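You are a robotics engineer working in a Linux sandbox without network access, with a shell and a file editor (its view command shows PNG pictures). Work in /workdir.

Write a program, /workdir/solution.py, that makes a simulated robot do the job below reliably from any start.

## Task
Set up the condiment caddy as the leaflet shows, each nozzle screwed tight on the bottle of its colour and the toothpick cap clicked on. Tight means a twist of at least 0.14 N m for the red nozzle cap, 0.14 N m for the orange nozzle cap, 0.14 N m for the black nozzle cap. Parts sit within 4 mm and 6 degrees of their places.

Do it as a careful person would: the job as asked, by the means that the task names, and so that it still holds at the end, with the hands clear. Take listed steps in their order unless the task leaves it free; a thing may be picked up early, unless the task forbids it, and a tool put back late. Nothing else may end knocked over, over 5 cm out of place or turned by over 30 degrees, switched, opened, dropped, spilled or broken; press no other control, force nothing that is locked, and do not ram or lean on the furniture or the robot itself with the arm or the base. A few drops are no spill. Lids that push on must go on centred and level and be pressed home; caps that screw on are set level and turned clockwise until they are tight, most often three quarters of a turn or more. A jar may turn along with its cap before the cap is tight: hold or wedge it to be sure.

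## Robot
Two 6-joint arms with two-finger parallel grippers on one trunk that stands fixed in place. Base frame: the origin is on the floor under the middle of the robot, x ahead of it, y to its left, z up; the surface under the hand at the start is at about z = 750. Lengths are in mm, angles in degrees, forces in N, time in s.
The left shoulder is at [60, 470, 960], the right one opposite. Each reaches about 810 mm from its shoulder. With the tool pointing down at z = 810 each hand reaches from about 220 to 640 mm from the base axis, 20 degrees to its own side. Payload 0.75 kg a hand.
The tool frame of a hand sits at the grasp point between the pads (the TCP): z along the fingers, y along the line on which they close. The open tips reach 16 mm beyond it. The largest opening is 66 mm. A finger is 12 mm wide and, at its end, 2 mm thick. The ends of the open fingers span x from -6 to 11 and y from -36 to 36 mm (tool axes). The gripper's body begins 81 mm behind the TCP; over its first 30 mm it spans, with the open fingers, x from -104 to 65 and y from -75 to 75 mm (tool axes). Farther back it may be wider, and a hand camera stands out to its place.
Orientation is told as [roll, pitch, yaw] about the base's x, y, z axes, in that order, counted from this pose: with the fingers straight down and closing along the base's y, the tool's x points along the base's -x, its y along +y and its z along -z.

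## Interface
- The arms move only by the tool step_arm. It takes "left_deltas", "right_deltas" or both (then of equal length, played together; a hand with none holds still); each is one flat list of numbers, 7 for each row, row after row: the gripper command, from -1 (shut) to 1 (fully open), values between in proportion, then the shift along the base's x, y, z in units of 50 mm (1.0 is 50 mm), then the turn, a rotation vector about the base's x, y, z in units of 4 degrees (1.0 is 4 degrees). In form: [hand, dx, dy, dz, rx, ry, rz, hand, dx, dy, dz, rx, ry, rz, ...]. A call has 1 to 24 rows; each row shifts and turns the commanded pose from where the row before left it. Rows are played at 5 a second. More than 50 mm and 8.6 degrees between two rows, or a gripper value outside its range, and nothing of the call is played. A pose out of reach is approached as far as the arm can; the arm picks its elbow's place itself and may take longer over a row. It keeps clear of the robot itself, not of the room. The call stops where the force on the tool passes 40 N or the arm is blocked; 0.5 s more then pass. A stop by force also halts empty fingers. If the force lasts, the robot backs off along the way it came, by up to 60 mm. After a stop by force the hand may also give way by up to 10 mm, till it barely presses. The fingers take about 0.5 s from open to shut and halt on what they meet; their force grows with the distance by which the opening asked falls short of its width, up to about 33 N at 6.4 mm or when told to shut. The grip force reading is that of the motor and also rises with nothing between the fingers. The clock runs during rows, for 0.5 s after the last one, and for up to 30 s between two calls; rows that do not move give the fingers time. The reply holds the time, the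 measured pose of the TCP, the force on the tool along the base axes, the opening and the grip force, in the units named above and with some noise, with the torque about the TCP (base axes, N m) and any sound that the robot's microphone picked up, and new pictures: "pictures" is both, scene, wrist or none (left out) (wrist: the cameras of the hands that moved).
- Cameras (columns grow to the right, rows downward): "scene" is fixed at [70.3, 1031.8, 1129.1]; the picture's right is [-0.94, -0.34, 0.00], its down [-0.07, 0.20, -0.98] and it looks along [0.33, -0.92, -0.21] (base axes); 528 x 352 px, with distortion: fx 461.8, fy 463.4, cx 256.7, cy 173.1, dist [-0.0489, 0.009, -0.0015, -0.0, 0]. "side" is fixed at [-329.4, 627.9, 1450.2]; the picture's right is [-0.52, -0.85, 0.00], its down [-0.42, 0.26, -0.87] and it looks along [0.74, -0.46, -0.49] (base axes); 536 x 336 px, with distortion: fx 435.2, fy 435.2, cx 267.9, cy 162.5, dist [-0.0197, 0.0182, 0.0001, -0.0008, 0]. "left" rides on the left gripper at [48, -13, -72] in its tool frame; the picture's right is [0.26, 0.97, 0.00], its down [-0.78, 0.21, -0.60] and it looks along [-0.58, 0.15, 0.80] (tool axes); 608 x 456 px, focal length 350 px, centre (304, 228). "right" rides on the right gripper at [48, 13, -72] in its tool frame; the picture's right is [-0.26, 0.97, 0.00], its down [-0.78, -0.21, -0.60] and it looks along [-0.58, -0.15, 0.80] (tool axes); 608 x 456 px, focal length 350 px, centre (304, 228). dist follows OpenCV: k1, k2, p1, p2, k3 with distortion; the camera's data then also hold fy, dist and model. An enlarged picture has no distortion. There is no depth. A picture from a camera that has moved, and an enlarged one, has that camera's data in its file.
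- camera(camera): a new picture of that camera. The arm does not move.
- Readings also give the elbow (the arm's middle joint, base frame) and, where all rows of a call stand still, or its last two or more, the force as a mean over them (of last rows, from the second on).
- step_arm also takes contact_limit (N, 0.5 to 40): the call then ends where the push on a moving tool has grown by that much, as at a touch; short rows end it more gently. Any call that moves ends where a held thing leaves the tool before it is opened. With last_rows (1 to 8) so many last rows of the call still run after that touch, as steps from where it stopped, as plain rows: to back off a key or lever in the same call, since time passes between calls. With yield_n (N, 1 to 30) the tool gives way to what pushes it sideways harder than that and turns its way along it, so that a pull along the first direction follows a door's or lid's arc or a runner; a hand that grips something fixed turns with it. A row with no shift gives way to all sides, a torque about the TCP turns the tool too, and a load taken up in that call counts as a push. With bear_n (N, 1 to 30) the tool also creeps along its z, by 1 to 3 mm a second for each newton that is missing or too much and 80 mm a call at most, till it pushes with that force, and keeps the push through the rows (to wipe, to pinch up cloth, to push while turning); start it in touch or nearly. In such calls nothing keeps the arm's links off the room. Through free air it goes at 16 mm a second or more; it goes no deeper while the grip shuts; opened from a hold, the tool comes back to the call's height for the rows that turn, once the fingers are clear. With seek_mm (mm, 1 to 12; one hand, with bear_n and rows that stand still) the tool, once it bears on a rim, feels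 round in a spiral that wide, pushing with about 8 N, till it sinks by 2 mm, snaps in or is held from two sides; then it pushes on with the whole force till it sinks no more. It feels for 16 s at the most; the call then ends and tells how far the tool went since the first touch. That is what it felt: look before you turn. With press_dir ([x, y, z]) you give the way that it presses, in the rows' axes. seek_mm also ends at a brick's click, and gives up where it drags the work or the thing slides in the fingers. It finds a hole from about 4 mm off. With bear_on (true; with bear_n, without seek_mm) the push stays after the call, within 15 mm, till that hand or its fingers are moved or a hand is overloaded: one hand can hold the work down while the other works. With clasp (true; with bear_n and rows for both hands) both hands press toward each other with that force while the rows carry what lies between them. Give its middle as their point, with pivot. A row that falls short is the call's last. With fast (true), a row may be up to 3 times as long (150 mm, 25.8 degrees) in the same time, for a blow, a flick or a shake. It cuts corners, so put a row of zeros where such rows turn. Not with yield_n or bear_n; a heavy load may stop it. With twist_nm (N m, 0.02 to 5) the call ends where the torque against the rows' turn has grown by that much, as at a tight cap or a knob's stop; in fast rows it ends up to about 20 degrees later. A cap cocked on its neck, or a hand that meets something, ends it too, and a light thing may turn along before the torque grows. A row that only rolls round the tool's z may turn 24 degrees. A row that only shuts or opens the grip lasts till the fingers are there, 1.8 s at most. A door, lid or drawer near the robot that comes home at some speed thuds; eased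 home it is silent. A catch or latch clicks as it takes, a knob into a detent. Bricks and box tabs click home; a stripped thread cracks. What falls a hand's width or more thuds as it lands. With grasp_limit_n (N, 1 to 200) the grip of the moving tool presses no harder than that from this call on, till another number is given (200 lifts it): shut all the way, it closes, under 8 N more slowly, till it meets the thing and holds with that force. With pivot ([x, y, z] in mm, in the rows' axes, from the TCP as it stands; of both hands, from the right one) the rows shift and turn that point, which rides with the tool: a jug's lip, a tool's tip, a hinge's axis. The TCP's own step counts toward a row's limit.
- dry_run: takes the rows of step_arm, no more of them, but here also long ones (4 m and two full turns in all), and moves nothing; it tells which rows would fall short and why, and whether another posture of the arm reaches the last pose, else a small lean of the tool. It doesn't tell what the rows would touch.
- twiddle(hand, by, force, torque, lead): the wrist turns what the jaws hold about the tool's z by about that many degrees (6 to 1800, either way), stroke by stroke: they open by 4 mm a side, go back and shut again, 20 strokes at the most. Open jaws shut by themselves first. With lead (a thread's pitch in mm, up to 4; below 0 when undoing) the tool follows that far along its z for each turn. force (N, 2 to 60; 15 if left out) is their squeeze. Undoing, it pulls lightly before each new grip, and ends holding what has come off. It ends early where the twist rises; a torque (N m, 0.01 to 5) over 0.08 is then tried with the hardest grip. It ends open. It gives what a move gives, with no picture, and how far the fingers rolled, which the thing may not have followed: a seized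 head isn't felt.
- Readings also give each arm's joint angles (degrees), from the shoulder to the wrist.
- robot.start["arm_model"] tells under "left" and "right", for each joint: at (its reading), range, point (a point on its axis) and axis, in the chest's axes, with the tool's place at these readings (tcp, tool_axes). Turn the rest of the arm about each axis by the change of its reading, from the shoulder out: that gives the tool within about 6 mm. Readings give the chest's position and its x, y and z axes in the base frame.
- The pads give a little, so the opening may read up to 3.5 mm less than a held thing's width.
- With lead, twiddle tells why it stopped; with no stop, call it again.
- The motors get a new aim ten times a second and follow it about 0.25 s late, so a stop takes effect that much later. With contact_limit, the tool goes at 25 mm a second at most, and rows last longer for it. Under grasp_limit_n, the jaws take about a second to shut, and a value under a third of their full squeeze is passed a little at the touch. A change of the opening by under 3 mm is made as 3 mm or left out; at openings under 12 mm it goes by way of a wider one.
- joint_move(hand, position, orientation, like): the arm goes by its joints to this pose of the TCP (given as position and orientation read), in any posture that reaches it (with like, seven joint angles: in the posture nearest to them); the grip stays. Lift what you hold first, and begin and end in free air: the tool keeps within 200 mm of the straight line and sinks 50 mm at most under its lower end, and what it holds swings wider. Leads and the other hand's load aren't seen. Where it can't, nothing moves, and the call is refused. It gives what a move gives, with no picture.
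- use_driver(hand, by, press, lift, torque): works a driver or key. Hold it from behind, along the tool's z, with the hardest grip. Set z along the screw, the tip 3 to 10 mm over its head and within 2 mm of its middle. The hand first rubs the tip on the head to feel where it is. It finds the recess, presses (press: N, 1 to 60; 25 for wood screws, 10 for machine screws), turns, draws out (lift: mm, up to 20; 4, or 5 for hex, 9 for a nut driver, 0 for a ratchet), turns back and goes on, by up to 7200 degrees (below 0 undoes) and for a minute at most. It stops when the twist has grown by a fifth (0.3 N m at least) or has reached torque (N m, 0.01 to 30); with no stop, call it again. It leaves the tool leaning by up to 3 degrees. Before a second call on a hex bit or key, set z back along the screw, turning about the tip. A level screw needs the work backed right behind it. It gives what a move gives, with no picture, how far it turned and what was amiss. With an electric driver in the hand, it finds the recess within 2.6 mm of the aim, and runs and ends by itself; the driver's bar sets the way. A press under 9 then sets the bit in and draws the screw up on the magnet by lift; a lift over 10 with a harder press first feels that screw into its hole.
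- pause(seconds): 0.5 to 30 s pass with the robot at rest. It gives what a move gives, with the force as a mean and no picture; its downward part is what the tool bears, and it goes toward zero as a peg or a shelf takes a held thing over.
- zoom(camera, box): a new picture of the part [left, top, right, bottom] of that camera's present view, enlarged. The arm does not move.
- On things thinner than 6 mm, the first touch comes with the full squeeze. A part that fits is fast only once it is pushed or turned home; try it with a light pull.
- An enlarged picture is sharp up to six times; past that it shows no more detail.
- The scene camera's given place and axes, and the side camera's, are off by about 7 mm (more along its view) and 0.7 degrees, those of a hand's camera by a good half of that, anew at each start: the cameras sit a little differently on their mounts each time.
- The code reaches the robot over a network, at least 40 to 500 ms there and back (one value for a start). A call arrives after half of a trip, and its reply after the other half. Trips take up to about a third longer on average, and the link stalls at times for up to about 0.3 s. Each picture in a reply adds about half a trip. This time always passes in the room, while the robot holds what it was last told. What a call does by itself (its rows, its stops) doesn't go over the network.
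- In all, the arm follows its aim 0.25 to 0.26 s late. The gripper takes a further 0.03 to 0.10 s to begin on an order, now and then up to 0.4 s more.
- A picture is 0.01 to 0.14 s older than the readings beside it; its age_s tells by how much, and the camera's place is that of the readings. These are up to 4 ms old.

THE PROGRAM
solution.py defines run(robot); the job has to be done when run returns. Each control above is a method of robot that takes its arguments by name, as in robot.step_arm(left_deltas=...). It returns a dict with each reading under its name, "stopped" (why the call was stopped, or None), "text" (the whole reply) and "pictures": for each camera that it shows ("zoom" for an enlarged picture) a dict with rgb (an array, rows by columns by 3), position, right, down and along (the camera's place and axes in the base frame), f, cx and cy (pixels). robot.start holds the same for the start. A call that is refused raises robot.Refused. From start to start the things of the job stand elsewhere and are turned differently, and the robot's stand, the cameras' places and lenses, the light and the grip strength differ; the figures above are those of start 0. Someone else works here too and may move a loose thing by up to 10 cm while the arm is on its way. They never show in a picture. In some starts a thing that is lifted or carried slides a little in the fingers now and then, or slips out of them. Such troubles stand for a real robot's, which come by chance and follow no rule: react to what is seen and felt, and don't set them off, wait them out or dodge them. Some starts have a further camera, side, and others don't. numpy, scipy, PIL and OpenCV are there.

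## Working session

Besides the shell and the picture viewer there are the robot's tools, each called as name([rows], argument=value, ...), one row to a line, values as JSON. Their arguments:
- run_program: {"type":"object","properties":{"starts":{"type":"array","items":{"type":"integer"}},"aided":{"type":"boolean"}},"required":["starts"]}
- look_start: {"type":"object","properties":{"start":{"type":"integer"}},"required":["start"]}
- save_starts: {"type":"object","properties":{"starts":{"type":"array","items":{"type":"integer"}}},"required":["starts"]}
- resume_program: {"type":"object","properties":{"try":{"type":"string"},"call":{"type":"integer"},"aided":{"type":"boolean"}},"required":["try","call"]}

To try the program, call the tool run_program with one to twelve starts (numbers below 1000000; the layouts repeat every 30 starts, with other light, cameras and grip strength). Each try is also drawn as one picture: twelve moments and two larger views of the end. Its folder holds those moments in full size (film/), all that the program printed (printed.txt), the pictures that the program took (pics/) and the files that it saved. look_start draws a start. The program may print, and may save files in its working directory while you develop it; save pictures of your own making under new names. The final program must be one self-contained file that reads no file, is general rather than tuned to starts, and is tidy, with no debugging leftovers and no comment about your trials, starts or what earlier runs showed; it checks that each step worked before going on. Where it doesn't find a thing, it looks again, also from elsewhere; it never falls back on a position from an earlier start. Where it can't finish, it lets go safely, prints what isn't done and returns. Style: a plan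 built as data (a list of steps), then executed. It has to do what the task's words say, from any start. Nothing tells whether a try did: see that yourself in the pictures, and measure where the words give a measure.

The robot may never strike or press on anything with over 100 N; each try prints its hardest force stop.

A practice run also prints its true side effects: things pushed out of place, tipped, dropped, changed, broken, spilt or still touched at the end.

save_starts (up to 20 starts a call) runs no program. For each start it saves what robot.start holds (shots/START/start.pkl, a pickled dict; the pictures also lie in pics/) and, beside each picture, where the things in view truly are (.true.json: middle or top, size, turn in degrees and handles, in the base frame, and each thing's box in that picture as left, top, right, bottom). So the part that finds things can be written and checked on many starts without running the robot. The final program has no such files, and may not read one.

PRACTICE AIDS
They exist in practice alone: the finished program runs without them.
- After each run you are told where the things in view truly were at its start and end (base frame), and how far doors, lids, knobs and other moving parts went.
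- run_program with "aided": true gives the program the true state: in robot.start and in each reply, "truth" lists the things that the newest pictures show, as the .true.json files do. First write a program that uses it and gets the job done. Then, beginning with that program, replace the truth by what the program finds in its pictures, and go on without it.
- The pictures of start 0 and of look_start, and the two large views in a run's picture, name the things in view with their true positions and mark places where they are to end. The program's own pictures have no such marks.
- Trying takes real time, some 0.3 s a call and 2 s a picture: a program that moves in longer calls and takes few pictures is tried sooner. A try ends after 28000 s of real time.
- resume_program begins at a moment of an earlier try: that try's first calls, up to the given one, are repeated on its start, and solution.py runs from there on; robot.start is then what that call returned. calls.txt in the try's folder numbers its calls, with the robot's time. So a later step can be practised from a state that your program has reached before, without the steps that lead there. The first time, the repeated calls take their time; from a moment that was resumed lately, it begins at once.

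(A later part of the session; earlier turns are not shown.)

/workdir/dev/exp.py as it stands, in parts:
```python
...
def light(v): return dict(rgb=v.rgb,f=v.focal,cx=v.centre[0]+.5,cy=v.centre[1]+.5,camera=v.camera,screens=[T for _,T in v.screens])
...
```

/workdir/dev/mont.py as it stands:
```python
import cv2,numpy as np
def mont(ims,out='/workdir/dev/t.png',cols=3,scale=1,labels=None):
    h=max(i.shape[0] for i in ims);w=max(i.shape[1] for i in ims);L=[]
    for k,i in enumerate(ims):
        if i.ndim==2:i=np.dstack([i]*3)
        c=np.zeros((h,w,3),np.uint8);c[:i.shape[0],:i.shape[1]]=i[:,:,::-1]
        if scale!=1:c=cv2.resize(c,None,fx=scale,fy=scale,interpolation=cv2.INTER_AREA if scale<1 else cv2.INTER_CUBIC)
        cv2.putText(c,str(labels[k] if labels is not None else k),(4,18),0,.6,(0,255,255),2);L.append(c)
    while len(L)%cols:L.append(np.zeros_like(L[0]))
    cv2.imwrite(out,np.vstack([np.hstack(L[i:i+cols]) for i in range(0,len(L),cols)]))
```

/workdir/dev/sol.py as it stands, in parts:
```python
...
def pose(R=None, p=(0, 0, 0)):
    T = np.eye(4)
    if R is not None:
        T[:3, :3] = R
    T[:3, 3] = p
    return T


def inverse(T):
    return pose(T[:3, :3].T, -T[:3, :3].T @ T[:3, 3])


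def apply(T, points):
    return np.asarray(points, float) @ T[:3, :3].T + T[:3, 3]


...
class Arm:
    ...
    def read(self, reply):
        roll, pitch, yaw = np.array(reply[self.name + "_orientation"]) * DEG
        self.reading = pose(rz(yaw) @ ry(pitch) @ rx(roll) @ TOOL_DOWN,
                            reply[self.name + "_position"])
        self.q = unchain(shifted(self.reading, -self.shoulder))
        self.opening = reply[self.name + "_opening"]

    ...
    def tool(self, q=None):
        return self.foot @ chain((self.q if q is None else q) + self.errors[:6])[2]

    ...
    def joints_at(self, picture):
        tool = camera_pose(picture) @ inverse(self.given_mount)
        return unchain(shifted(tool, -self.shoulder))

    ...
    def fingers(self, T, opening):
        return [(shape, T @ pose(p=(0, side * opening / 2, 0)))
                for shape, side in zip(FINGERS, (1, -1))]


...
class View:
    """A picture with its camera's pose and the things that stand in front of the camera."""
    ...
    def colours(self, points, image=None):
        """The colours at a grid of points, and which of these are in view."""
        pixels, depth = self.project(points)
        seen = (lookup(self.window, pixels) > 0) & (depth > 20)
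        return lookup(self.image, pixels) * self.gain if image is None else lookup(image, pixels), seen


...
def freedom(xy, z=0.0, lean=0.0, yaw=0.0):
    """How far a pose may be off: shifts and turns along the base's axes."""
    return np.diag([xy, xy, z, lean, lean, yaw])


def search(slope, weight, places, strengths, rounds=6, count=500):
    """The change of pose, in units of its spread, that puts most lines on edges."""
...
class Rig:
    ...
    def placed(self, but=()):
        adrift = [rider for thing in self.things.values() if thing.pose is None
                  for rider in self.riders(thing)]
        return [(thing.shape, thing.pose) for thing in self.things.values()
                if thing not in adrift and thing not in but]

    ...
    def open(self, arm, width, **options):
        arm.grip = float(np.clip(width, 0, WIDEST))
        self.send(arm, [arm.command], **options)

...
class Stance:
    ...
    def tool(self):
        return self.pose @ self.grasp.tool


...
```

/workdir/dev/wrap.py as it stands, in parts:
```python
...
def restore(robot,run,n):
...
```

```bash
cd /workdir; grep -h "CHECK chopsticks" runs/03[25]_*/log.txt | cut -c12-150 | awk '!s[$0]++' | head -60; grep -n "PLAN handle" -A4 runs/035_start5/log.txt | cut -c1-170 | head -40
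```

```text
 CHECK chopsticks False [4. 0. 0.] true off seat [-3.8 -2.4  1. ] tilt 0.0 yaw -176.0
 CHECK chopsticks True [1. 0. 0.] true off seat [-0.3 -2.2  1. ] tilt 0.0 yaw -179.0
  CHECK chopsticks True [2.4 0.  0. ] true off seat [-0.3 -2.2  1. ] tilt 0.0 yaw -179.0
 CHECK chopsticks True [2.3 0.  0. ] true off seat [ 2.3 -1.6  1. ] tilt 0.0 yaw 85.0
  CHECK chopsticks True [2.6 0.  0. ] true off seat [ 2.3 -1.6  1. ] tilt 0.0 yaw 85.0
 CHECK chopsticks True [1.8 0.  0. ] true off seat [-1.5  1.7  1. ] tilt 0.0 yaw 136.0
  CHECK chopsticks True [1.4 0.  0. ] true off seat [-1.5  1.7  1. ] tilt 0.0 yaw 136.0
 CHECK chopsticks True [0.5 0.  0. ] true off seat [ 1.  -0.1  1. ] tilt 0.0 yaw 58.0
  CHECK chopsticks True [0.6 0.  0. ] true off seat [ 1.  -0.1  1. ] tilt 0.0 yaw 58.0
 CHECK chopsticks True [0.6 0.  0. ] true off seat [ 1.  -0.3  1. ] tilt 0.0 yaw -148.0
  CHECK chopsticks True [0. 0. 0.] true off seat [ 1.  -0.3  1. ] tilt 0.0 yaw -148.0
 CHECK chopsticks True [1.6 0.  0. ] true off seat [1.4 0.2 1. ] tilt 0.0 yaw -27.0
  CHECK chopsticks True [1.6 0.  0. ] true off seat [1.4 0.2 1. ] tilt 0.0 yaw -27.0
 CHECK chopsticks False [3.9 0.  0. ] true off seat [1.5 2.4 1. ] tilt 0.0 yaw 64.0
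 CHECK chopsticks True [2.4 0.  0. ] true off seat [2.8 1.6 1. ] tilt 0.0 yaw 62.0
  CHECK chopsticks True [2.4 0.  0. ] true off seat [2.8 1.6 1. ] tilt 0.0 yaw 62.0
 CHECK chopsticks True [0.3 0.  0. ] true off seat [0.9 0.4 1. ] tilt 0.0 yaw -15.0
  CHECK chopsticks True [0.6 0.  0. ] true off seat [0.9 0.4 1. ] tilt 0.0 yaw -15.0
 CHECK chopsticks True [2.3 0.  0. ] true off seat [ 0.5 -1.3  1. ] tilt 0.0 yaw 176.0
  CHECK chopsticks True [1.9 0.  0. ] true off seat [ 0.5 -1.3  1. ] tilt 0.0 yaw 176.0
 CHECK chopsticks False [3.1 0.  0. ] true off seat [1.3 2.9 1. ] tilt 0.0 yaw -14.0
 CHECK chopsticks True [0.9 0.  0. ] true off seat [0. 0. 1.] tilt 0.0 yaw -16.0
  CHECK chopsticks True [1.3 0.  0. ] true off seat [0. 0. 1.] tilt 0.0 yaw -16.0
 CHECK chopsticks True [2.4 0.  0. ] true off seat [ 1.4 -0.2  1. ] tilt 0.0 yaw -28.0
  CHECK chopsticks True [2.5 0.  0. ] true off seat [ 1.4 -0.2  1. ] tilt 0.0 yaw -28.0
 CHECK chopsticks True [2.8 0.  0. ] true off seat [ 1.8 -2.6  1. ] tilt 0.0 yaw -113.0
  CHECK chopsticks False [3.2 0.  0. ] true off seat [ 1.8 -2.6  1. ] tilt 0.0 yaw -113.0
  CHECK chopsticks True [3. 0. 0.] true off seat [ 1.8 -2.6  1. ] tilt 0.0 yaw -113.0
 CHECK chopsticks True [0.9 0.  0. ] true off seat [ 0.7 -0.8  1. ] tilt 0.0 yaw -115.0
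  CHECK chopsticks True [0.9 0.  0. ] true off seat [ 0.7 -0.8  1. ] tilt 0.0 yaw -115.0
 CHECK chopsticks True [1.1 0.  0. ] true off seat [ 1.4 -0.3  1. ] tilt 0.0 yaw -134.0
  CHECK chopsticks True [1.2 0.  0. ] true off seat [ 1.4 -0.3  1. ] tilt 0.0 yaw -134.0
 CHECK chopsticks True [1.5 0.  0. ] true off seat [-2.2  0.4  1. ] tilt 0.0 yaw -149.0
  CHECK chopsticks True [1.6 0.  0. ] true off seat [-2.2  0.4  1. ] tilt 0.0 yaw -149.0
  CHECK chopsticks True [1.7 0.  0. ] true off seat [-2.2  0.4  1. ] tilt 0.0 yaw -149.0
 CHECK chopsticks True [1.2 0.  0. ] true off seat [-0.7  0.7  1. ] tilt 0.0 yaw 150.0
  CHECK chopsticks True [1.4 0.  0. ] true off seat [-0.7  0.7  1. ] tilt 0.0 yaw 150.0
  CHECK chopsticks True [0.9 0.  0. ] true off seat [-0.7  0.7  1. ] tilt 0.0 yaw 150.0
 CHECK chopsticks True [1.2 0.  0. ] true off seat [-1.4  0.1  1. ] tilt 0.0 yaw 154.0
  CHECK chopsticks True [1.3 0.  0. ] true off seat [-1.4  0.1  1. ] tilt 0.0 yaw 154.0
 CHECK chopsticks True [1.6 0.  0. ] true off seat [-0.7  1.2  1. ] tilt 0.0 yaw 4.0
  CHECK chopsticks True [1.5 0.  0. ] true off seat [-0.7  1.2  1. ] tilt 0.0 yaw 4.0
 CHECK chopsticks True [ 1.8 -0.   0. ] true off seat [ 1. -2.  1.] tilt 0.0 yaw -164.0
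  CHECK chopsticks True [1.5 0.  0. ] true off seat [ 1. -2.  1.] tilt 0.0 yaw -164.0
 CHECK chopsticks True [1.5 0.  0. ] true off seat [ 0.5 -1.3  1. ] tilt 0.0 yaw -110.0
  CHECK chopsticks True [1.6 0.  0. ] true off seat [ 0.5 -1.3  1. ] tilt 0.0 yaw -110.0
 CHECK chopsticks False [3.5 0.  0. ] true off seat [-0.6 -3.1  1. ] tilt 0.0 yaw 81.0
 CHECK chopsticks True [1. 0. 0.] true off seat [ 0.2 -2.   1. ] tilt 0.0 yaw 95.0
  CHECK chopsticks True [1.2 0.  0. ] true off seat [ 0.2 -2.   1. ] tilt 0.0 yaw 95.0
 CHECK chopsticks True [0.5 0.  0. ] true off seat [0. 0. 1.] tilt 0.0 yaw 71.0
  CHECK chopsticks True [0.4 0.  0. ] true off seat [0. 0. 1.] tilt 0.0 yaw 71.0
483: 595  1137  PLAN handle 3.5 L tilt 20 z101 x-45 w12 op 32 at [605. 246. 758.] lean 0 seat L tilt 20 z101 x-45 w12 op 15 at [407. -43. 758.] lean 0 1s
484- 599  1147  v175 handle 0.59/151 0.49/149 0.54/144 d [-0.3  0.9  0.3] [0.2 0.  0.5] err [1.1 0.3 0.3]
485- 601  1150  v176 handle 0.58/169 0.39/166 0.45/176 d [-0.  -1.3 -0.5] [ 0.2 -0.  -0.3] err [ 1.  -1.  -0.5]
486- 604  1155  settled [ 1.2  0.8 -0.5]
487- 605  1156  shut handle miss [ 0.7  0.9 -0.8] F [-19.9, 5.3, 1.6] M [-0.09, -0.33, 0.14] op 11.7
```

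```bash
cd /workdir; grep -c "PLAN handle" runs/03[25]_*/log.txt | tr '\n' ' '; echo; for s in 035_start0 035_start17 035_start19 035_start22; do echo == $s; awk '/PLAN handle/{f=1} f&&/shut handle/{exit} f' runs/$s/log.txt | cut -c1-150 | head -16; done
```

```text
runs/032_start1/log.txt:1 runs/032_start11/log.txt:0 runs/032_start12/log.txt:1 runs/032_start13/log.txt:1 runs/032_start15/log.txt:1 runs/032_start16/log.txt:1 runs/032_start18/log.txt:1 runs/032_start29/log.txt:1 runs/032_start3/log.txt:1 runs/032_start6/log.txt:1 runs/032_start7/log.txt:2 runs/032_start8/log.txt:1 runs/035_start0/log.txt:1 runs/035_start10/log.txt:4 runs/035_start14/log.txt:1 runs/035_start17/log.txt:30 runs/035_start19/log.txt:1 runs/035_start2/log.txt:1 runs/035_start20/log.txt:2 runs/035_start21/log.txt:3 runs/035_start22/log.txt:1 runs/035_start4/log.txt:6 runs/035_start5/log.txt:1 runs/035_start9/log.txt:1 
== 035_start0
 580  1124  PLAN handle 5.9 L tilt 60 z101 x-45 w12 op 32 at [680. 145. 758.] lean 0 hands R tilt 0 z101 x0 w12 op 32 at [400.  31. 931.] lean 30 0s
 583  1131  v167 handle 0.72/107 0.66/107 0.63/109 d [-0.5 -1.1  0.5] [0.  0.2 0.3] err [-1.3 -0.5  0.5]
 585  1134  v168 handle 0.78/128 0.59/130 0.47/134 d [ 0.4 -0.4  1.1] [ 0.2  0.  -0.2] err [-0.9 -0.9  1.1]
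 586  1136  settled [-0.8 -0.2  0.9]
== 035_start17
 516   991  PLAN handle 5.0 L tilt 30 z101 x0 w12 op 32 at [606. 203. 758.] lean 0 hands R tilt 30 z101 x-45 w12 op 32 at [400.  22. 799.] lean 0 0s
 519   998  v146 handle 0.55/162 0.48/111 0.44/153 d [-0.6 -0.6 -0. ] [0.3 0.  0.7] err [ 1.5 -0.5 -0. ]
 521  1001  v147 handle 0.44/161 0.54/163 0.51/199 d [ -1.  -14.3  -0.9] [-0.6  2.5  0.1] err [  0.4 -14.8  -0.9]
 521  1001  PLAN handle 5.0 L tilt 30 z101 x0 w12 op 32 at [604. 188. 758.] lean 0 hands R tilt 30 z101 x-45 w12 op 32 at [400.  22. 799.] lean 0 0s
 523  1004  v148 handle 0.49/118 0.42/112 0.59/125 d [ 0.8 14.5 -0.1] [ 0.4  0.2 -0. ] err [ 1.2 -0.3 -0.1]
 523  1004  PLAN handle 5.0 L tilt 30 z101 x0 w12 op 32 at [605. 203. 758.] lean 0 hands R tilt 30 z101 x-45 w12 op 32 at [400.  22. 799.] lean 0 0s
 525  1007  v149 handle 0.61/123 0.50/117 0.45/180 d [ 0.3 -0.   0.1] [ 0.4 -0.   0. ] err [ 1.5 -0.3  0.1]
 527  1010  v150 handle 0.45/161 0.54/162 0.52/200 d [ -1.  -14.5  -0.8] [-0.6  2.3 -0. ] err [  0.5 -14.8  -0.8]
 527  1010  PLAN handle 5.0 L tilt 30 z101 x0 w12 op 32 at [604. 188. 758.] lean 0 hands R tilt 30 z101 x-45 w12 op 32 at [400.  22. 799.] lean 0 0s
 529  1013  v151 handle 0.46/119 0.37/113 0.55/126 d [ 0.9 14.5 -0.1] [ 0.4 -0.   0. ] err [ 1.4 -0.2 -0.1]
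 529  1013  PLAN handle 5.0 L tilt 30 z101 x0 w12 op 32 at [605. 203. 758.] lean 0 hands R tilt 30 z101 x-45 w12 op 32 at [400.  22. 799.] lean 0 0s
 531  1016  v152 handle 0.58/132 0.47/121 0.44/152 d [ 0.1 -0.1  0.4] [ 0.4 -0.1 -0. ] err [ 1.6 -0.3  0.4]
 533  1019  v153 handle 0.44/162 0.46/117 0.44/137 d [  0.8 -14.3  -0.7] [-0.4  1.   0.5] err [  2.4 -14.6  -0.7]
 533  1019  PLAN handle 5.0 L tilt 30 z101 x0 w12 op 32 at [606. 189. 758.] lean 0 hands R tilt 30 z101 x-45 w12 op 32 at [400.  22. 799.] lean 0 0s
 535  1022  v154 handle 0.46/129 0.36/108 0.55/149 d [-0.9 14.1  0.3] [ 0.3 -0.1 -0.5] err [ 1.6 -0.5  0.3]
 535  1022  PLAN handle 5.0 L tilt 30 z101 x0 w12 op 32 at [605. 203. 758.] lean 0 hands R tilt 30 z101 x-45 w12 op 32 at [400.  22. 799.] lean 0 0s
== 035_start19
 622  1222  PLAN handle 5.5 L tilt 30 z101 x-45 w12 op 32 at [623. 150. 758.] lean 0 hands R tilt 40 z101 x45 w12 op 32 at [330.  -9. 929.] lean 5 2s
 625  1230  v213 handle 0.58/132 0.42/133 0.44/123 d [-1.   0.3 -0.2] [ 0.   0.1 -0. ] err [ 0.2 -0.9 -0.2]
 627  1233  v214 handle 0.66/166 0.53/171 0.46/174 d [ 0.9 -0.9 -0.4] [ 0.   0.  -0.1] err [ 1.1 -1.8 -0.4]
 628  1235  settled [0.5 0.3 1.3]
== 035_start22
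 637  1200  PLAN handle 5.4 L tilt 30 z101 x0 w12 op 32 at [583. 234. 758.] lean 0 hands R tilt 40 z101 x45 w12 op 32 at [330.  14. 927.] lean 5 0s
 639  1206  v180 handle 0.69/84 0.55/80 0.53/90 d [ 0.5 -0.7 -0.8] [0.1 0.1 0.6] err [-0.5  0.6 -0.8]
 641  1209  v181 handle 0.70/137 0.64/128 0.58/152 d [-0.1 -1.6  0.4] [-0.3  0.   0. ] err [-0.6 -1.   0.4]
 648  1220  settled [-0.1 -1.3  1.4]
```

```bash
cd /workdir; cat dev/v.py; python3 dev/v.py 035_start17 146 147 148 153; grep -n "PLAN handle" runs/035_start17/log.txt | tail -3 | cut -c1-120;  awk '/PLAN handle/{c++} c>=25' runs/035_start17/log.txt | cut -c1-150 | head -30
```

```text
import sys,cv2,numpy as np
sys.path.insert(0,'/workdir/dev')
from mont import mont
run=sys.argv[1];ks=sys.argv[2:]
ims=[cv2.resize(cv2.imread(f'/workdir/runs/{run}/v{int(k):03d}.jpg'),(608,456))[:,:,::-1] for k in ks]
mont(ims,cols=2 if len(ks)<=4 else 3,scale=1 if len(ks)<=4 else .8,labels=ks)
593: 685  1334  PLAN handle 5.1 L tilt 30 z101 x0 w12 op 32 at [510. 135. 750.] lean 0 hands R tilt 30 z101 x-45 w12 op 
596: 690  1364  PLAN handle 5.1 L tilt 30 z101 x0 w12 op 32 at [510. 121. 750.] lean 0 hands R tilt 30 z101 x-45 w12 op 
598: 692  1367  PLAN handle 5.1 L tilt 30 z101 x0 w12 op 32 at [510. 135. 750.] lean 0 hands R tilt 30 z101 x-45 w12 op 
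 589  1107  PLAN handle 5.0 L tilt 30 z101 x0 w12 op 32 at [605. 203. 758.] lean 0 hands R tilt 30 z101 x-45 w12 op 32 at [400.  22. 799.] lean 0 0s
 591  1110  v182 handle 0.60/117 0.47/112 0.45/134 d [ 0.1 -0.3  0. ] [0.4 0.  0. ] err [ 1.6 -0.5  0. ]
 593  1113  v183 handle 0.48/160 0.46/139 0.51/199 d [-5.8 13.2 -0.8] [-0.3  2.3 -0.1] err [-4.2 12.7 -0.8]
 593  1113  CHECKPOINT 
 593  1113  PLAN chopsticks 1.7 R tilt 50 z125 x0 w30 op 50 at [ 310. -247.  764.] lean 90 seat R tilt 50 z125 x0 w30 op 44 at [ 533. -177.  761.] lea
 596  1124  v184 chopsticks 0.62/139 d [-0.4 -0.1 -0.4] [-0.1 -0.  -0.4] err [-1.   0.7  0.3]
 598  1126  v185 chopsticks 0.59/152 d [ 0.1 -0.1 -0.6] [-0.1 -0.  -0. ] err [-0.9  0.5  0.1]
 599  1129  settled [0.1 0.5 0.6]
 600  1130  shut chopsticks miss [0.3 0.4 0.9] F [4.3, 9.8, 0.2] M [-0.08, 0.1, -0.05] op 30.0
 602  1132  v186 held chopsticks True 0.69/113 False d [0.3 0.1 0.7] [-0.6 -0.3 -0.2] err [-0.3  0.1  0.3] op 30.0
 602  1132  ONWARD chopsticks seat R tilt 51 z125 x0 w30 op 44 at [ 533. -177.  761.] lean 0 1.2 0s
 605  1146  watch [-243.  170.  128.] 0.5s
 607  1146   v187,188 held chopsticks True 0.59/308 False d [-0.6 -0.6  0.4] [ 0.7 -0.2 -0. ] err [-0.7  0.2  0.7] op 30.0
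 607  1146   v187,188 cup 0.66/45 d [-0.6  0.3 -0.2] [-0. -0. -0.] err [-1.3 -0.1 -0.2]
 607  1146  lined [  2.2 104.9   0.5] true off seat [ -2.8  -0.3 104. ] tilt 0.0 yaw -149.0
 608  1148  settled [ 0.8  0.8 -0.3]
 609  1150  lowered 79 True h 78.9 miss [-0.6 -0.5 -0.1] F [1.2, 0.0, 2.3] M [-0.09, 0.12, 0.24] op 30.0
 610  1153  lowered 2 True h 1.6 miss [-0.8  0.4 -0.4] F [1.1, -1.1, 3.5] M [0.03, 0.15, 0.24] op 30.0
 612  1153   v189,190 held chopsticks True 0.56/228 False d [ 0.7  0.4 -0.1] [-0.2 -0.2  0.9] err [-1.4 -0.2  0.3] op 30.0
 612  1153   v189,190 cup 0.65/88 d [ 0.2 -0.1 -0.3] [-0. -0. -0.] err [-1.1 -0.2 -0.3]
 612  1153  lined [1.  1.7 0.2] true off seat [0.6 0.8 1. ] tilt 0.0 yaw -150.0
 613  1155  settled [-0.1 -0.   0.7]
 613  1155  let go miss [-0.1 -0.4  0.7] F [10.5, 3.5, -5.8] M [0.15, 0.11, 0.16] op 30.0
 627  1181   v191,192,193,194 cup 0.60/129 d [ 0.2  0.2 -0.1] [-0.  -0.1  0. ] err [-0.9  0.1 -0.1]
 627  1181   v191,192,193,194 chopsticks 0.46/508 d [-0.9 -0.8  1.3] [-0.  0.  0.] err [-0.   0.   0.3]
 627  1181  CHECK chopsticks True [1.5 0.  0. ] true off seat [-2.2  0.4  1. ] tilt 0.0 yaw -149.0
 627  1181  CHECKPOINT 
 627  1181  INSPECT
 641  1213    v195,196,197,198,199,200 caddy 0.60/794 d [0.  0.8 0. ] [0. 0. 0.] err [-0.6  0.5  0. ]
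 641  1213    v195,196,197,198,199,200 pot 0.65/8 d [ 0.3 -0.2  0. ] [ 0.1 -0.5  0. ] err [-0.7 -0.5  0. ]
```

View /workdir/dev/t.png

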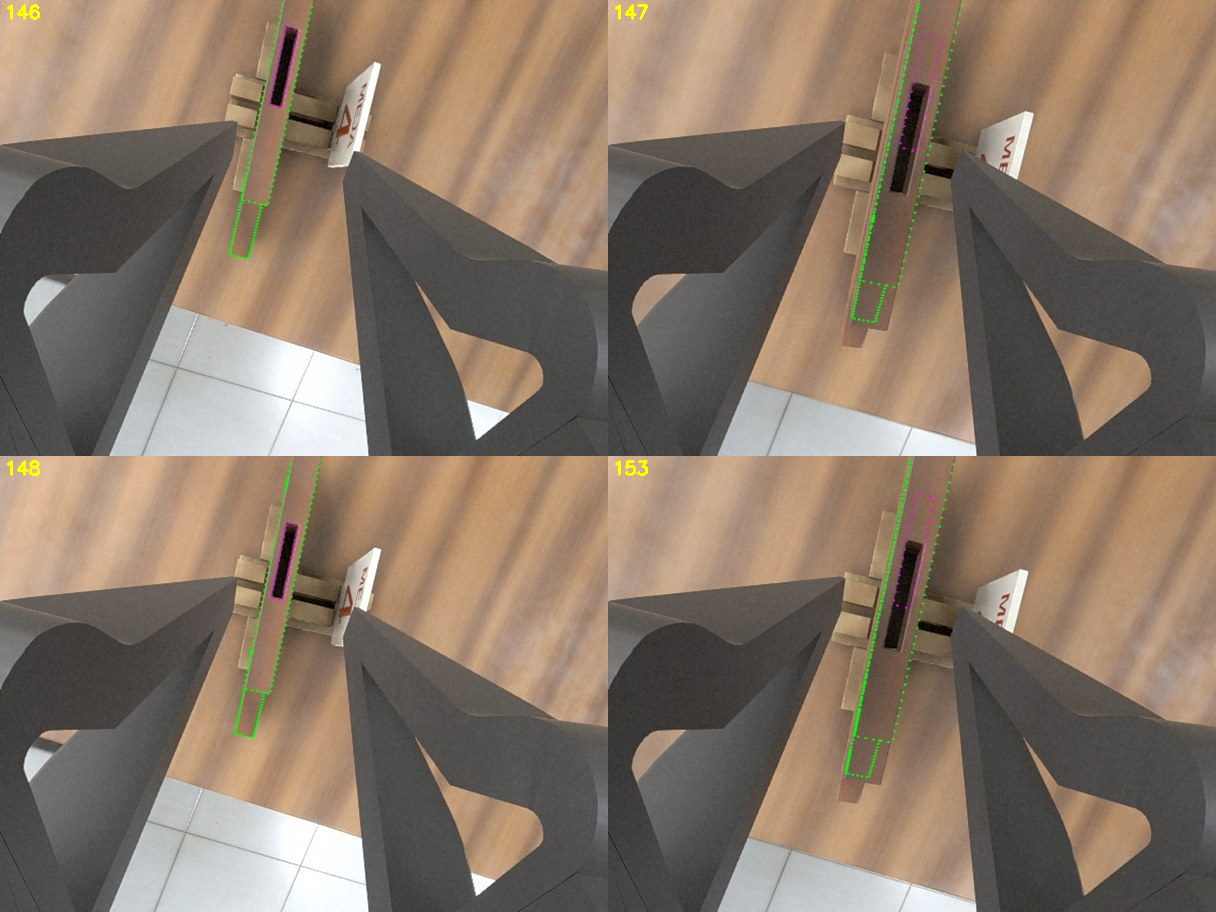

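```bash
cd /workdir; ls runs/035_start17/pics | head -8; ls runs/035_start17/pics | wc -l; cat runs/035_start17/pics/$(ls runs/035_start17/pics | grep json | sed -n 147p) | head -c 900; ls runs/035_start17/pics | grep json | sed -n 145,149p; du -sh runs; df -h /workdir | tail -1
```

```text
000_left.json
000_left.png
000_right.json
000_right.png
000_scene.json
000_scene.png
000_side.json
000_side.png
540
{"position": [370.7, -274.0, 929.7], "right": [-0.3232, 0.945, 0.0501], "down": [0.783, 0.2373, 0.5751], "along": [0.5316, 0.2251, -0.8166], "f": 350.2, "cx": 304.0, "cy": 228.0, "age_s": 0.024}549_right.json
554_right.json
557_right.json
560_right.json
566_right.json
7.6G	runs
/dev/vda        252G  9.2G   73G  12% /
```

```bash
cd /workdir/dev; cat > rp.py <<'E'
"""offline replay of a run's pictures"""
import os,glob,re,json,pickle
os.chdir('/tmp')
from drops import *
def rig_at(run,n):
    ks=[int(f.split('ck_')[1][:-4]) for f in glob.glob('/workdir/runs/%s/ck_*.pkl'%run)];k=max(k for k in ks if k<=n)
    class R: start={};Refused=None
    return restore(R,run,k)
def pic(run,n):
    f=glob.glob('/workdir/runs/%s/pics/%03d_*.json'%(run,n));f=[x for x in f if 'true' not in x][0];d=json.load(open(f));d['rgb']=cv2.imread(f[:-4]+'png')[:,:,::-1].copy();return f.split('_')[-1][:-5],d
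def view_at(rig,run,n,opening=32,arm=None):
    name,p=pic(run,n)
    if arm is None: arm=[a for a in rig.arms if a.name==name][0]
    q=arm.joints_at(p);tool=arm.tool(q);v=View(p,tool@arm.mount,arm.fingers(tool,opening),arm.gain);v.arm,v.q=arm,q;return v
def lines(run,pat):
    return [(int(l.split()[0]),l.rstrip()) for l in open('/workdir/runs/%s/log.txt'%run) if re.search(pat,l)]
E
cat > h1.py <<'E'
from rp import *
def slot(views,T):
    points=apply(T,box((-13,13,-22,22),[0],[110]));c=[]
    for view in views:
        (rgb,),(seen,)=view.colours(points[None]);light=np.log(rgb.sum(1)+30);c+=list((light[2:]-light[:2])[seen[2:]&seen[:2]])
    return np.mean(c or [0])
for d in sorted(glob.glob('/workdir/runs/03[25]_*')):
    run=d.split('/')[-1]
    for n,l in lines(run,r' v\d+ handle \S+ \S+ \S+ d ')[:2]:
        rig=rig_at(run,n);t=rig.things['handle']
        if t.pose is None: continue
        v=view_at(rig,run,n);true=rig.fix@tp('handle');out=[]
        for x in (0,-14,14):
            f=fit([v],HANDLE,t.pose@pose(p=(x,0,0)),freedom(3,1.2,1.2*DEG,1.4*DEG),rig.placed([t]),worth=14)
            out.append('%.2f %5.2f x%5.1f'%(f.support,slot([v],f.pose),(inverse(true)@f.pose@[0,0,110,1])[0]))
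        print(run,n,' | '.join(out))
E
OMP_NUM_THREADS=1 python3 h1.py
```

```text
Traceback (most recent call last):
  File "/workdir/dev/h1.py", line 12, in <module>
    v=view_at(rig,run,n);true=rig.fix@tp('handle');out=[]
  File "/workdir/dev/rp.py", line 12, in view_at
    name,p=pic(run,n)
           ~~~^^^^^^^
  File "/workdir/dev/rp.py", line 10, in pic
    f=glob.glob('/workdir/runs/%s/pics/%03d_*.json'%(run,n));f=[x for x in f if 'true' not in x][0];d=json.load(open(f));d['rgb']=cv2.imread(f[:-4]+'png')[:,:,::-1].copy();return f.split('_')[-1][:-5],d
                                                               ~~~~~~~~~~~~~~~~~~~~~~~~~~~~~~~~~^^^
IndexError: list index out of range
```

```bash
cd /workdir; ls runs/032_start1/pics | sed -n 9,20p | tr '\n' ' '; grep -m4 " v0" runs/032_start1/log.txt | cut -c1-60; ls runs/032_start1/pics | wc -l;  ls runs/032_start1/pics | tail -3; grep -n camera runs/032_start1/calls.txt | head -4;  grep -E ' v[0-9]+ handle' runs/032_start1/log.txt | head -2 | cut -c1-60; ls runs/035_start17/pics | grep -E '^5[12]'
```

```text
004_right.json 004_right.png 006_right.json 006_right.png 009_right.json 009_right.png 011_right.json 011_right.png 014_right.json 014_right.png 017_right.json 017_right.png   63   165  v031 pot 0.85/103 d [ 0.4 -0.5 -0.1] [-0.  0.  0
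  65   168  v032 pot 0.76/116 d [-0.2  0.1 -0. ] [ 0.  0. -0
  69   174  v033 held pot True 0.69/115 False d [-0.6 -0.1  
  72   181   v034 held pot True 0.74/115 False d [-0.8 -1.1 
370
687_right.png
689_right.json
689_right.png
3:3 5.5 s camera
5:5 9.8 s camera
7:7 14.3 s camera
9:9 18.1 s camera
 473   918  v132 handle 0.70/169 0.51/158 0.62/154 d [ 2.4  
 475   921  v133 handle 0.64/175 0.49/203 0.58/152 d [-2.5 -
512_right.json
512_right.png
518_right.json
518_right.png
525_right.json
525_right.png
```

```bash
cd /workdir/dev; python3 - <<'E'
s=open('rp.py').read()
s=s.replace("""f=glob.glob('/workdir/runs/%s/pics/%03d_*.json'%(run,n));f=[x for x in f if 'true' not in x][0];""","""f=sorted([x for x in glob.glob('/workdir/runs/%s/pics/*.json'%run) if 'true' not in x and '/000_' not in x],key=lambda x:int(os.path.basename(x).split('_')[0]))[n-1];""")
open('rp.py','w').write(s)
s=open('h1.py').read()
s=s.replace("view_at(rig,run,n)","view_at(rig,run,int(re.search(r' v(\\d+)',l)[1]))")
open('h1.py','w').write(s)
E
ls ../runs/032_start1/pics | grep -c json; ls ../runs/032_start1/v*.jpg | tail -1;  OMP_NUM_THREADS=1 python3 h1.py
```

```text
185
../runs/032_start1/v181.jpg
032_start1 473 0.60  2.14 x  0.8 | 0.51  0.05 x 16.6 | 0.62  0.04 x-13.0
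032_start1 475 0.63  1.81 x  0.8 | 0.49  0.01 x 15.3 | 0.58  0.16 x-13.7
032_start12 502 0.55  1.74 x -0.2 | 0.50  0.21 x  7.3 | 0.42 -0.02 x-15.6
032_start12 504 0.58  1.43 x -0.4 | 0.47  0.10 x 12.1 | 0.47 -0.15 x-15.2
032_start13 658 0.54  2.00 x  0.6 | 0.49  0.00 x  8.8 | 0.52  0.03 x-13.9
032_start13 660 0.64  1.99 x  0.8 | 0.55 -0.03 x 11.6 | 0.44  0.01 x-15.1
032_start15 537 0.63  2.02 x  2.4 | 0.53 -0.01 x 15.5 | 0.54  0.07 x-12.3
032_start15 539 0.52  1.69 x  2.5 | 0.40 -0.01 x 14.3 | 0.42  0.02 x-12.1
032_start16 547 0.43  1.51 x -0.2 | 0.34  0.03 x 17.1 | 0.29  0.26 x-13.3
032_start16 549 0.55  1.93 x -0.0 | 0.50  0.26 x 13.1 | 0.45  0.51 x-10.0
032_start18 517 0.58  1.85 x  0.2 | 0.50  0.10 x 14.1 | 0.56  0.03 x-14.0
032_start18 519 0.56  1.54 x  0.9 | 0.47  0.13 x 13.2 | 0.53  0.04 x-14.1
032_start29 556 0.17 -0.00 x -0.5 | 0.17 -0.01 x 12.8 | 0.18  0.09 x-14.2
032_start29 558 0.13  0.00 x  0.5 | 0.23  0.00 x 15.2 | 0.17 -0.01 x-14.4
032_start3 615 0.03  0.01 x -0.4 | 0.04 -0.00 x 13.0 | 0.04  0.03 x-14.2
032_start3 617 0.04  0.03 x -0.3 | 0.05 -0.02 x 13.6 | 0.03  0.00 x-14.3
032_start6 591 0.58  2.01 x -0.6 | 0.50  0.43 x 18.0 | 0.48  0.03 x-12.4
032_start6 593 0.58  2.05 x -0.9 | 0.53  0.14 x 12.0 | 0.46  0.13 x-15.8
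032_start7 606 0.00  0.00 x -1.3 | 0.01  0.00 x 12.6 | 0.01  0.00 x-15.5
032_start8 483 0.60  1.39 x -0.1 | 0.48  0.04 x 13.3 | 0.46  0.32 x-13.0
032_start8 485 0.67  1.25 x -0.7 | 0.55 -0.32 x 13.4 | 0.50  0.14 x-14.3
035_start0 583 0.72  0.64 x  0.2 | 0.66  0.62 x 10.2 | 0.63  0.70 x -9.8
035_start0 585 0.78 -0.03 x  0.0 | 0.68 -0.01 x  4.4 | 0.47 -0.05 x-14.1
035_start10 559 0.08 -0.02 x -0.7 | 0.07  0.02 x 13.0 | 0.08  0.00 x-14.6
035_start10 561 0.13  0.65 x -2.1 | 0.09  0.10 x 13.6 | 0.16  0.20 x-15.6
035_start14 717 0.08  0.00 x -1.1 | 0.05  0.00 x 13.7 | 0.07  0.00 x-16.2
035_start14 719 0.05  0.00 x -1.5 | 0.09  0.00 x 14.0 | 0.06  0.00 x-14.9
035_start17 519 0.55  1.73 x  1.1 | 0.48 -0.10 x 14.4 | 0.43  0.01 x-13.4
035_start17 521 0.44  1.43 x  0.6 | 0.46  0.15 x 14.1 | 0.51 -0.05 x-13.5
035_start19 625 0.57  1.78 x  1.0 | 0.42  0.09 x 18.7 | 0.44  0.06 x-13.5
035_start19 627 0.66  1.45 x  2.2 | 0.45  0.20 x 13.7 | 0.46  0.11 x-14.5
035_start2 517 0.49  1.75 x  0.1 | 0.41  0.00 x  8.8 | 0.46  0.02 x -8.8
035_start2 519 0.48  1.73 x  0.2 | 0.41  0.16 x 12.6 | 0.34  0.03 x-12.7
035_start20 523 0.54  1.91 x -0.8 | 0.46  0.12 x 10.6 | 0.49  0.10 x-15.7
035_start20 525 0.60  1.93 x -0.4 | 0.45  0.04 x 12.0 | 0.47 -0.22 x-15.3
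035_start21 555 0.43  1.58 x  0.3 | 0.51  0.01 x 13.6 | 0.37  0.11 x-14.4
035_start21 557 0.54  1.45 x  0.5 | 0.49  0.10 x 13.7 | 0.36  0.14 x-14.4
035_start22 639 0.47 -0.02 x  0.7 | 0.47  0.04 x 14.3 | 0.47 -0.06 x-13.3
035_start22 641 0.47  0.04 x  1.3 | 0.52 -0.05 x 15.0 | 0.36  0.09 x-13.7
035_start4 558 0.47  1.88 x  0.3 | 0.38  0.07 x 13.3 | 0.36 -0.05 x-15.1
035_start4 560 0.61  1.45 x -0.3 | 0.52 -0.01 x 13.4 | 0.33  0.05 x-14.6
035_start5 599 0.59  1.53 x -0.3 | 0.49  0.09 x 13.0 | 0.54  0.24 x-12.1
035_start5 601 0.59  1.17 x  1.1 | 0.37 -0.05 x 17.1 | 0.45  0.30 x-14.3
035_start9 761 0.08  0.00 x  0.7 | 0.04  0.00 x 13.9 | 0.02  0.01 x-14.2
035_start9 763 0.02  0.03 x -0.2 | 0.03  0.00 x 13.7 | 0.03 -0.01 x-14.2
```

```bash
cd /workdir; awk '/PLAN orange nozzle/{f=1} f' runs/035_start19/log.txt | cut -c1-165 | head -40
```

```text
 436   830  PLAN orange nozzle 12.5 R tilt 115 z10 x0 w34 op 54 at [249.  64. 772.] lean 116 table R tilt 115 z10 x0 w34 op 48 at [ 441. -384.  772.] lean 116 14s
 438   847  v134 orange nozzle 0.00/94 0.08/86 d [-22.9  -1.    1.9] [ 0.   0.  -6.7] err [ 3.3 27.1  2.1]
 438   847   RECOVER the orange nozzle is not where it should be False
 441   852  LOCATE orange nozzle
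 456   887   TRACE orange nozzle 130 6 0.47 [203.  37. 762.] tilt 116 | true [204.0, 36.0, 762.0] 115 8s
 470   928   TRACE orange nozzle 40 12 0.40 [203.  37. 762.] tilt 116 | true [204.0, 36.0, 762.0] 115 8s
 470   928   FOUND orange nozzle  [203.  37. 762.] tilt 116 | true [204.0, 36.0, 762.0] 115
 470   928  PLAN orange nozzle 17.2 L tilt 55 z10 x0 w34 op 43 at [200.  18. 772.] lean 116 seat L tilt 55 z10 x0 w34 op 48 at [389. -68. 872.] lean 0 15s
 473   960  v147 orange nozzle 0.66/78 d [ 0.3  0.8 -0.2] [0.  0.  0.6] err [0.2 1.6 0.1]
 475   963  v148 orange nozzle 0.63/105 d [-0.2 -0.3 -0.2] [ 0.  -0.   0.1] err [0.  1.3 0.1]
 476   965  settled [0.9 0.9 0.3]
 477   966  shut orange nozzle miss [2.1 0.1 0.1] F [-4.2, 3.8, 3.4] M [0.07, -0.06, 0.01] op 34.4
 479   968  v149 held orange nozzle False 0.23/105 0.35 d [0. 0. 0.] [0. 0. 0.] err [ 6.9 -0.4 -0.4] op 34.4
 479   968  ONWARD orange nozzle seat L tilt 55 z10 x0 w34 op 48 at [389. -68. 872.] lean 0 1.2 0s
 483   979   v150 held orange nozzle False 0.21/100 0.30 d [0. 0. 0.] [0. 0. 0.] err [-2.8 -6.3  1.4] op 34.4
 485   988  watch [  53. -341.  163.] 0.3s
 487   988   v151,152 held orange nozzle False 0.18/168 0.25 d [0. 0. 0.] [0. 0. 0.] err [-2.5 -6.1  1.9] op 34.4
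 490   992   v153,154 held orange nozzle False 0.16/167 0.25 d [0. 0. 0.] [0. 0. 0.] err [-3.2 -6.6  1.6] op 34.4
 493   996   v155,156 held orange nozzle False 0.14/167 0.25 d [0. 0. 0.] [0. 0. 0.] err [-3.1 -6.6  2.3] op 34.4
 496  1001   v157,158 held orange nozzle False 0.16/171 0.25 d [0. 0. 0.] [0. 0. 0.] err [-2.3 -6.1  2. ] op 34.4
 499  1005   v159,160 held orange nozzle False 0.18/171 0.25 d [0. 0. 0.] [0. 0. 0.] err [-3.3 -6.4  2.4] op 34.4
 500  1009   RECOVER the orange nozzle does not go in False
 501  1010  ONWARD orange nozzle seat L tilt 55 z10 x0 w34 op 48 at [389. -68. 872.] lean 0 1.2 0s
 505  1018   v161 held orange nozzle False 0.18/106 0.33 d [0. 0. 0.] [0. 0. 0.] err [-3.1 -6.4  1.7] op 34.4
 507  1026  watch [  69. -251.  134.] 0.3s
 509  1026   v162,163 held orange nozzle False 0.13/173 0.24 d [0. 0. 0.] [0. 0. 0.] err [-3.  -6.7  1.7] op 34.4
 512  1030   v164,165 held orange nozzle False 0.15/181 0.25 d [0. 0. 0.] [0. 0. 0.] err [-3.4 -6.8  1.6] op 34.4
 515  1034   v166,167 held orange nozzle False 0.15/184 0.26 d [0. 0. 0.] [0. 0. 0.] err [-3.4 -6.4  1.8] op 34.4
 518  1039   v168,169 held orange nozzle False 0.15/176 0.23 d [ 0. -0.  0.] [0. 0. 0.] err [-2.9 -5.9  2.3] op 34.4
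 521  1043   v170,171 held orange nozzle False 0.15/176 0.24 d [0. 0. 0.] [0. 0. 0.] err [-2.8 -6.8  1.9] op 34.4
 522  1048   RECOVER the orange nozzle does not go in False
 523  1049  ONWARD orange nozzle seat L tilt 55 z10 x0 w34 op 48 at [389. -68. 872.] lean 0 1.2 0s
 527  1056   v172 held orange nozzle False 0.20/104 0.30 d [0. 0. 0.] [0. 0. 0.] err [-3.2 -6.1  2.1] op 34.4
 529  1064  watch [ -56. -361.  139.] 0.3s
 531  1064   v173,174 held orange nozzle False 0.25/167 0.27 d [0. 0. 0.] [0. 0. 0.] err [-2.3 -6.8  2.3] op 34.4
 534  1068   v175,176 held orange nozzle False 0.26/166 0.30 d [ 0. -0.  0.] [0. 0. 0.] err [-3.4 -6.8  2.3] op 34.4
 537  1073   v177,178 held orange nozzle False 0.26/167 0.31 d [0. 0. 0.] [0. 0. 0.] err [-2.8 -6.7  2.6] op 34.4
 540  1077   v179,180 held orange nozzle False 0.27/168 0.29 d [0. 0. 0.] [0. 0. 0.] err [-2.6 -6.5  1.6] op 34.4
 543  1082   v181,182 held orange nozzle False 0.24/162 0.28 d [0. 0. 0.] [0. 0. 0.] err [-2.7 -6.2  2. ] op 34.4
 544  1087   RECOVER the orange nozzle does not go in False
```

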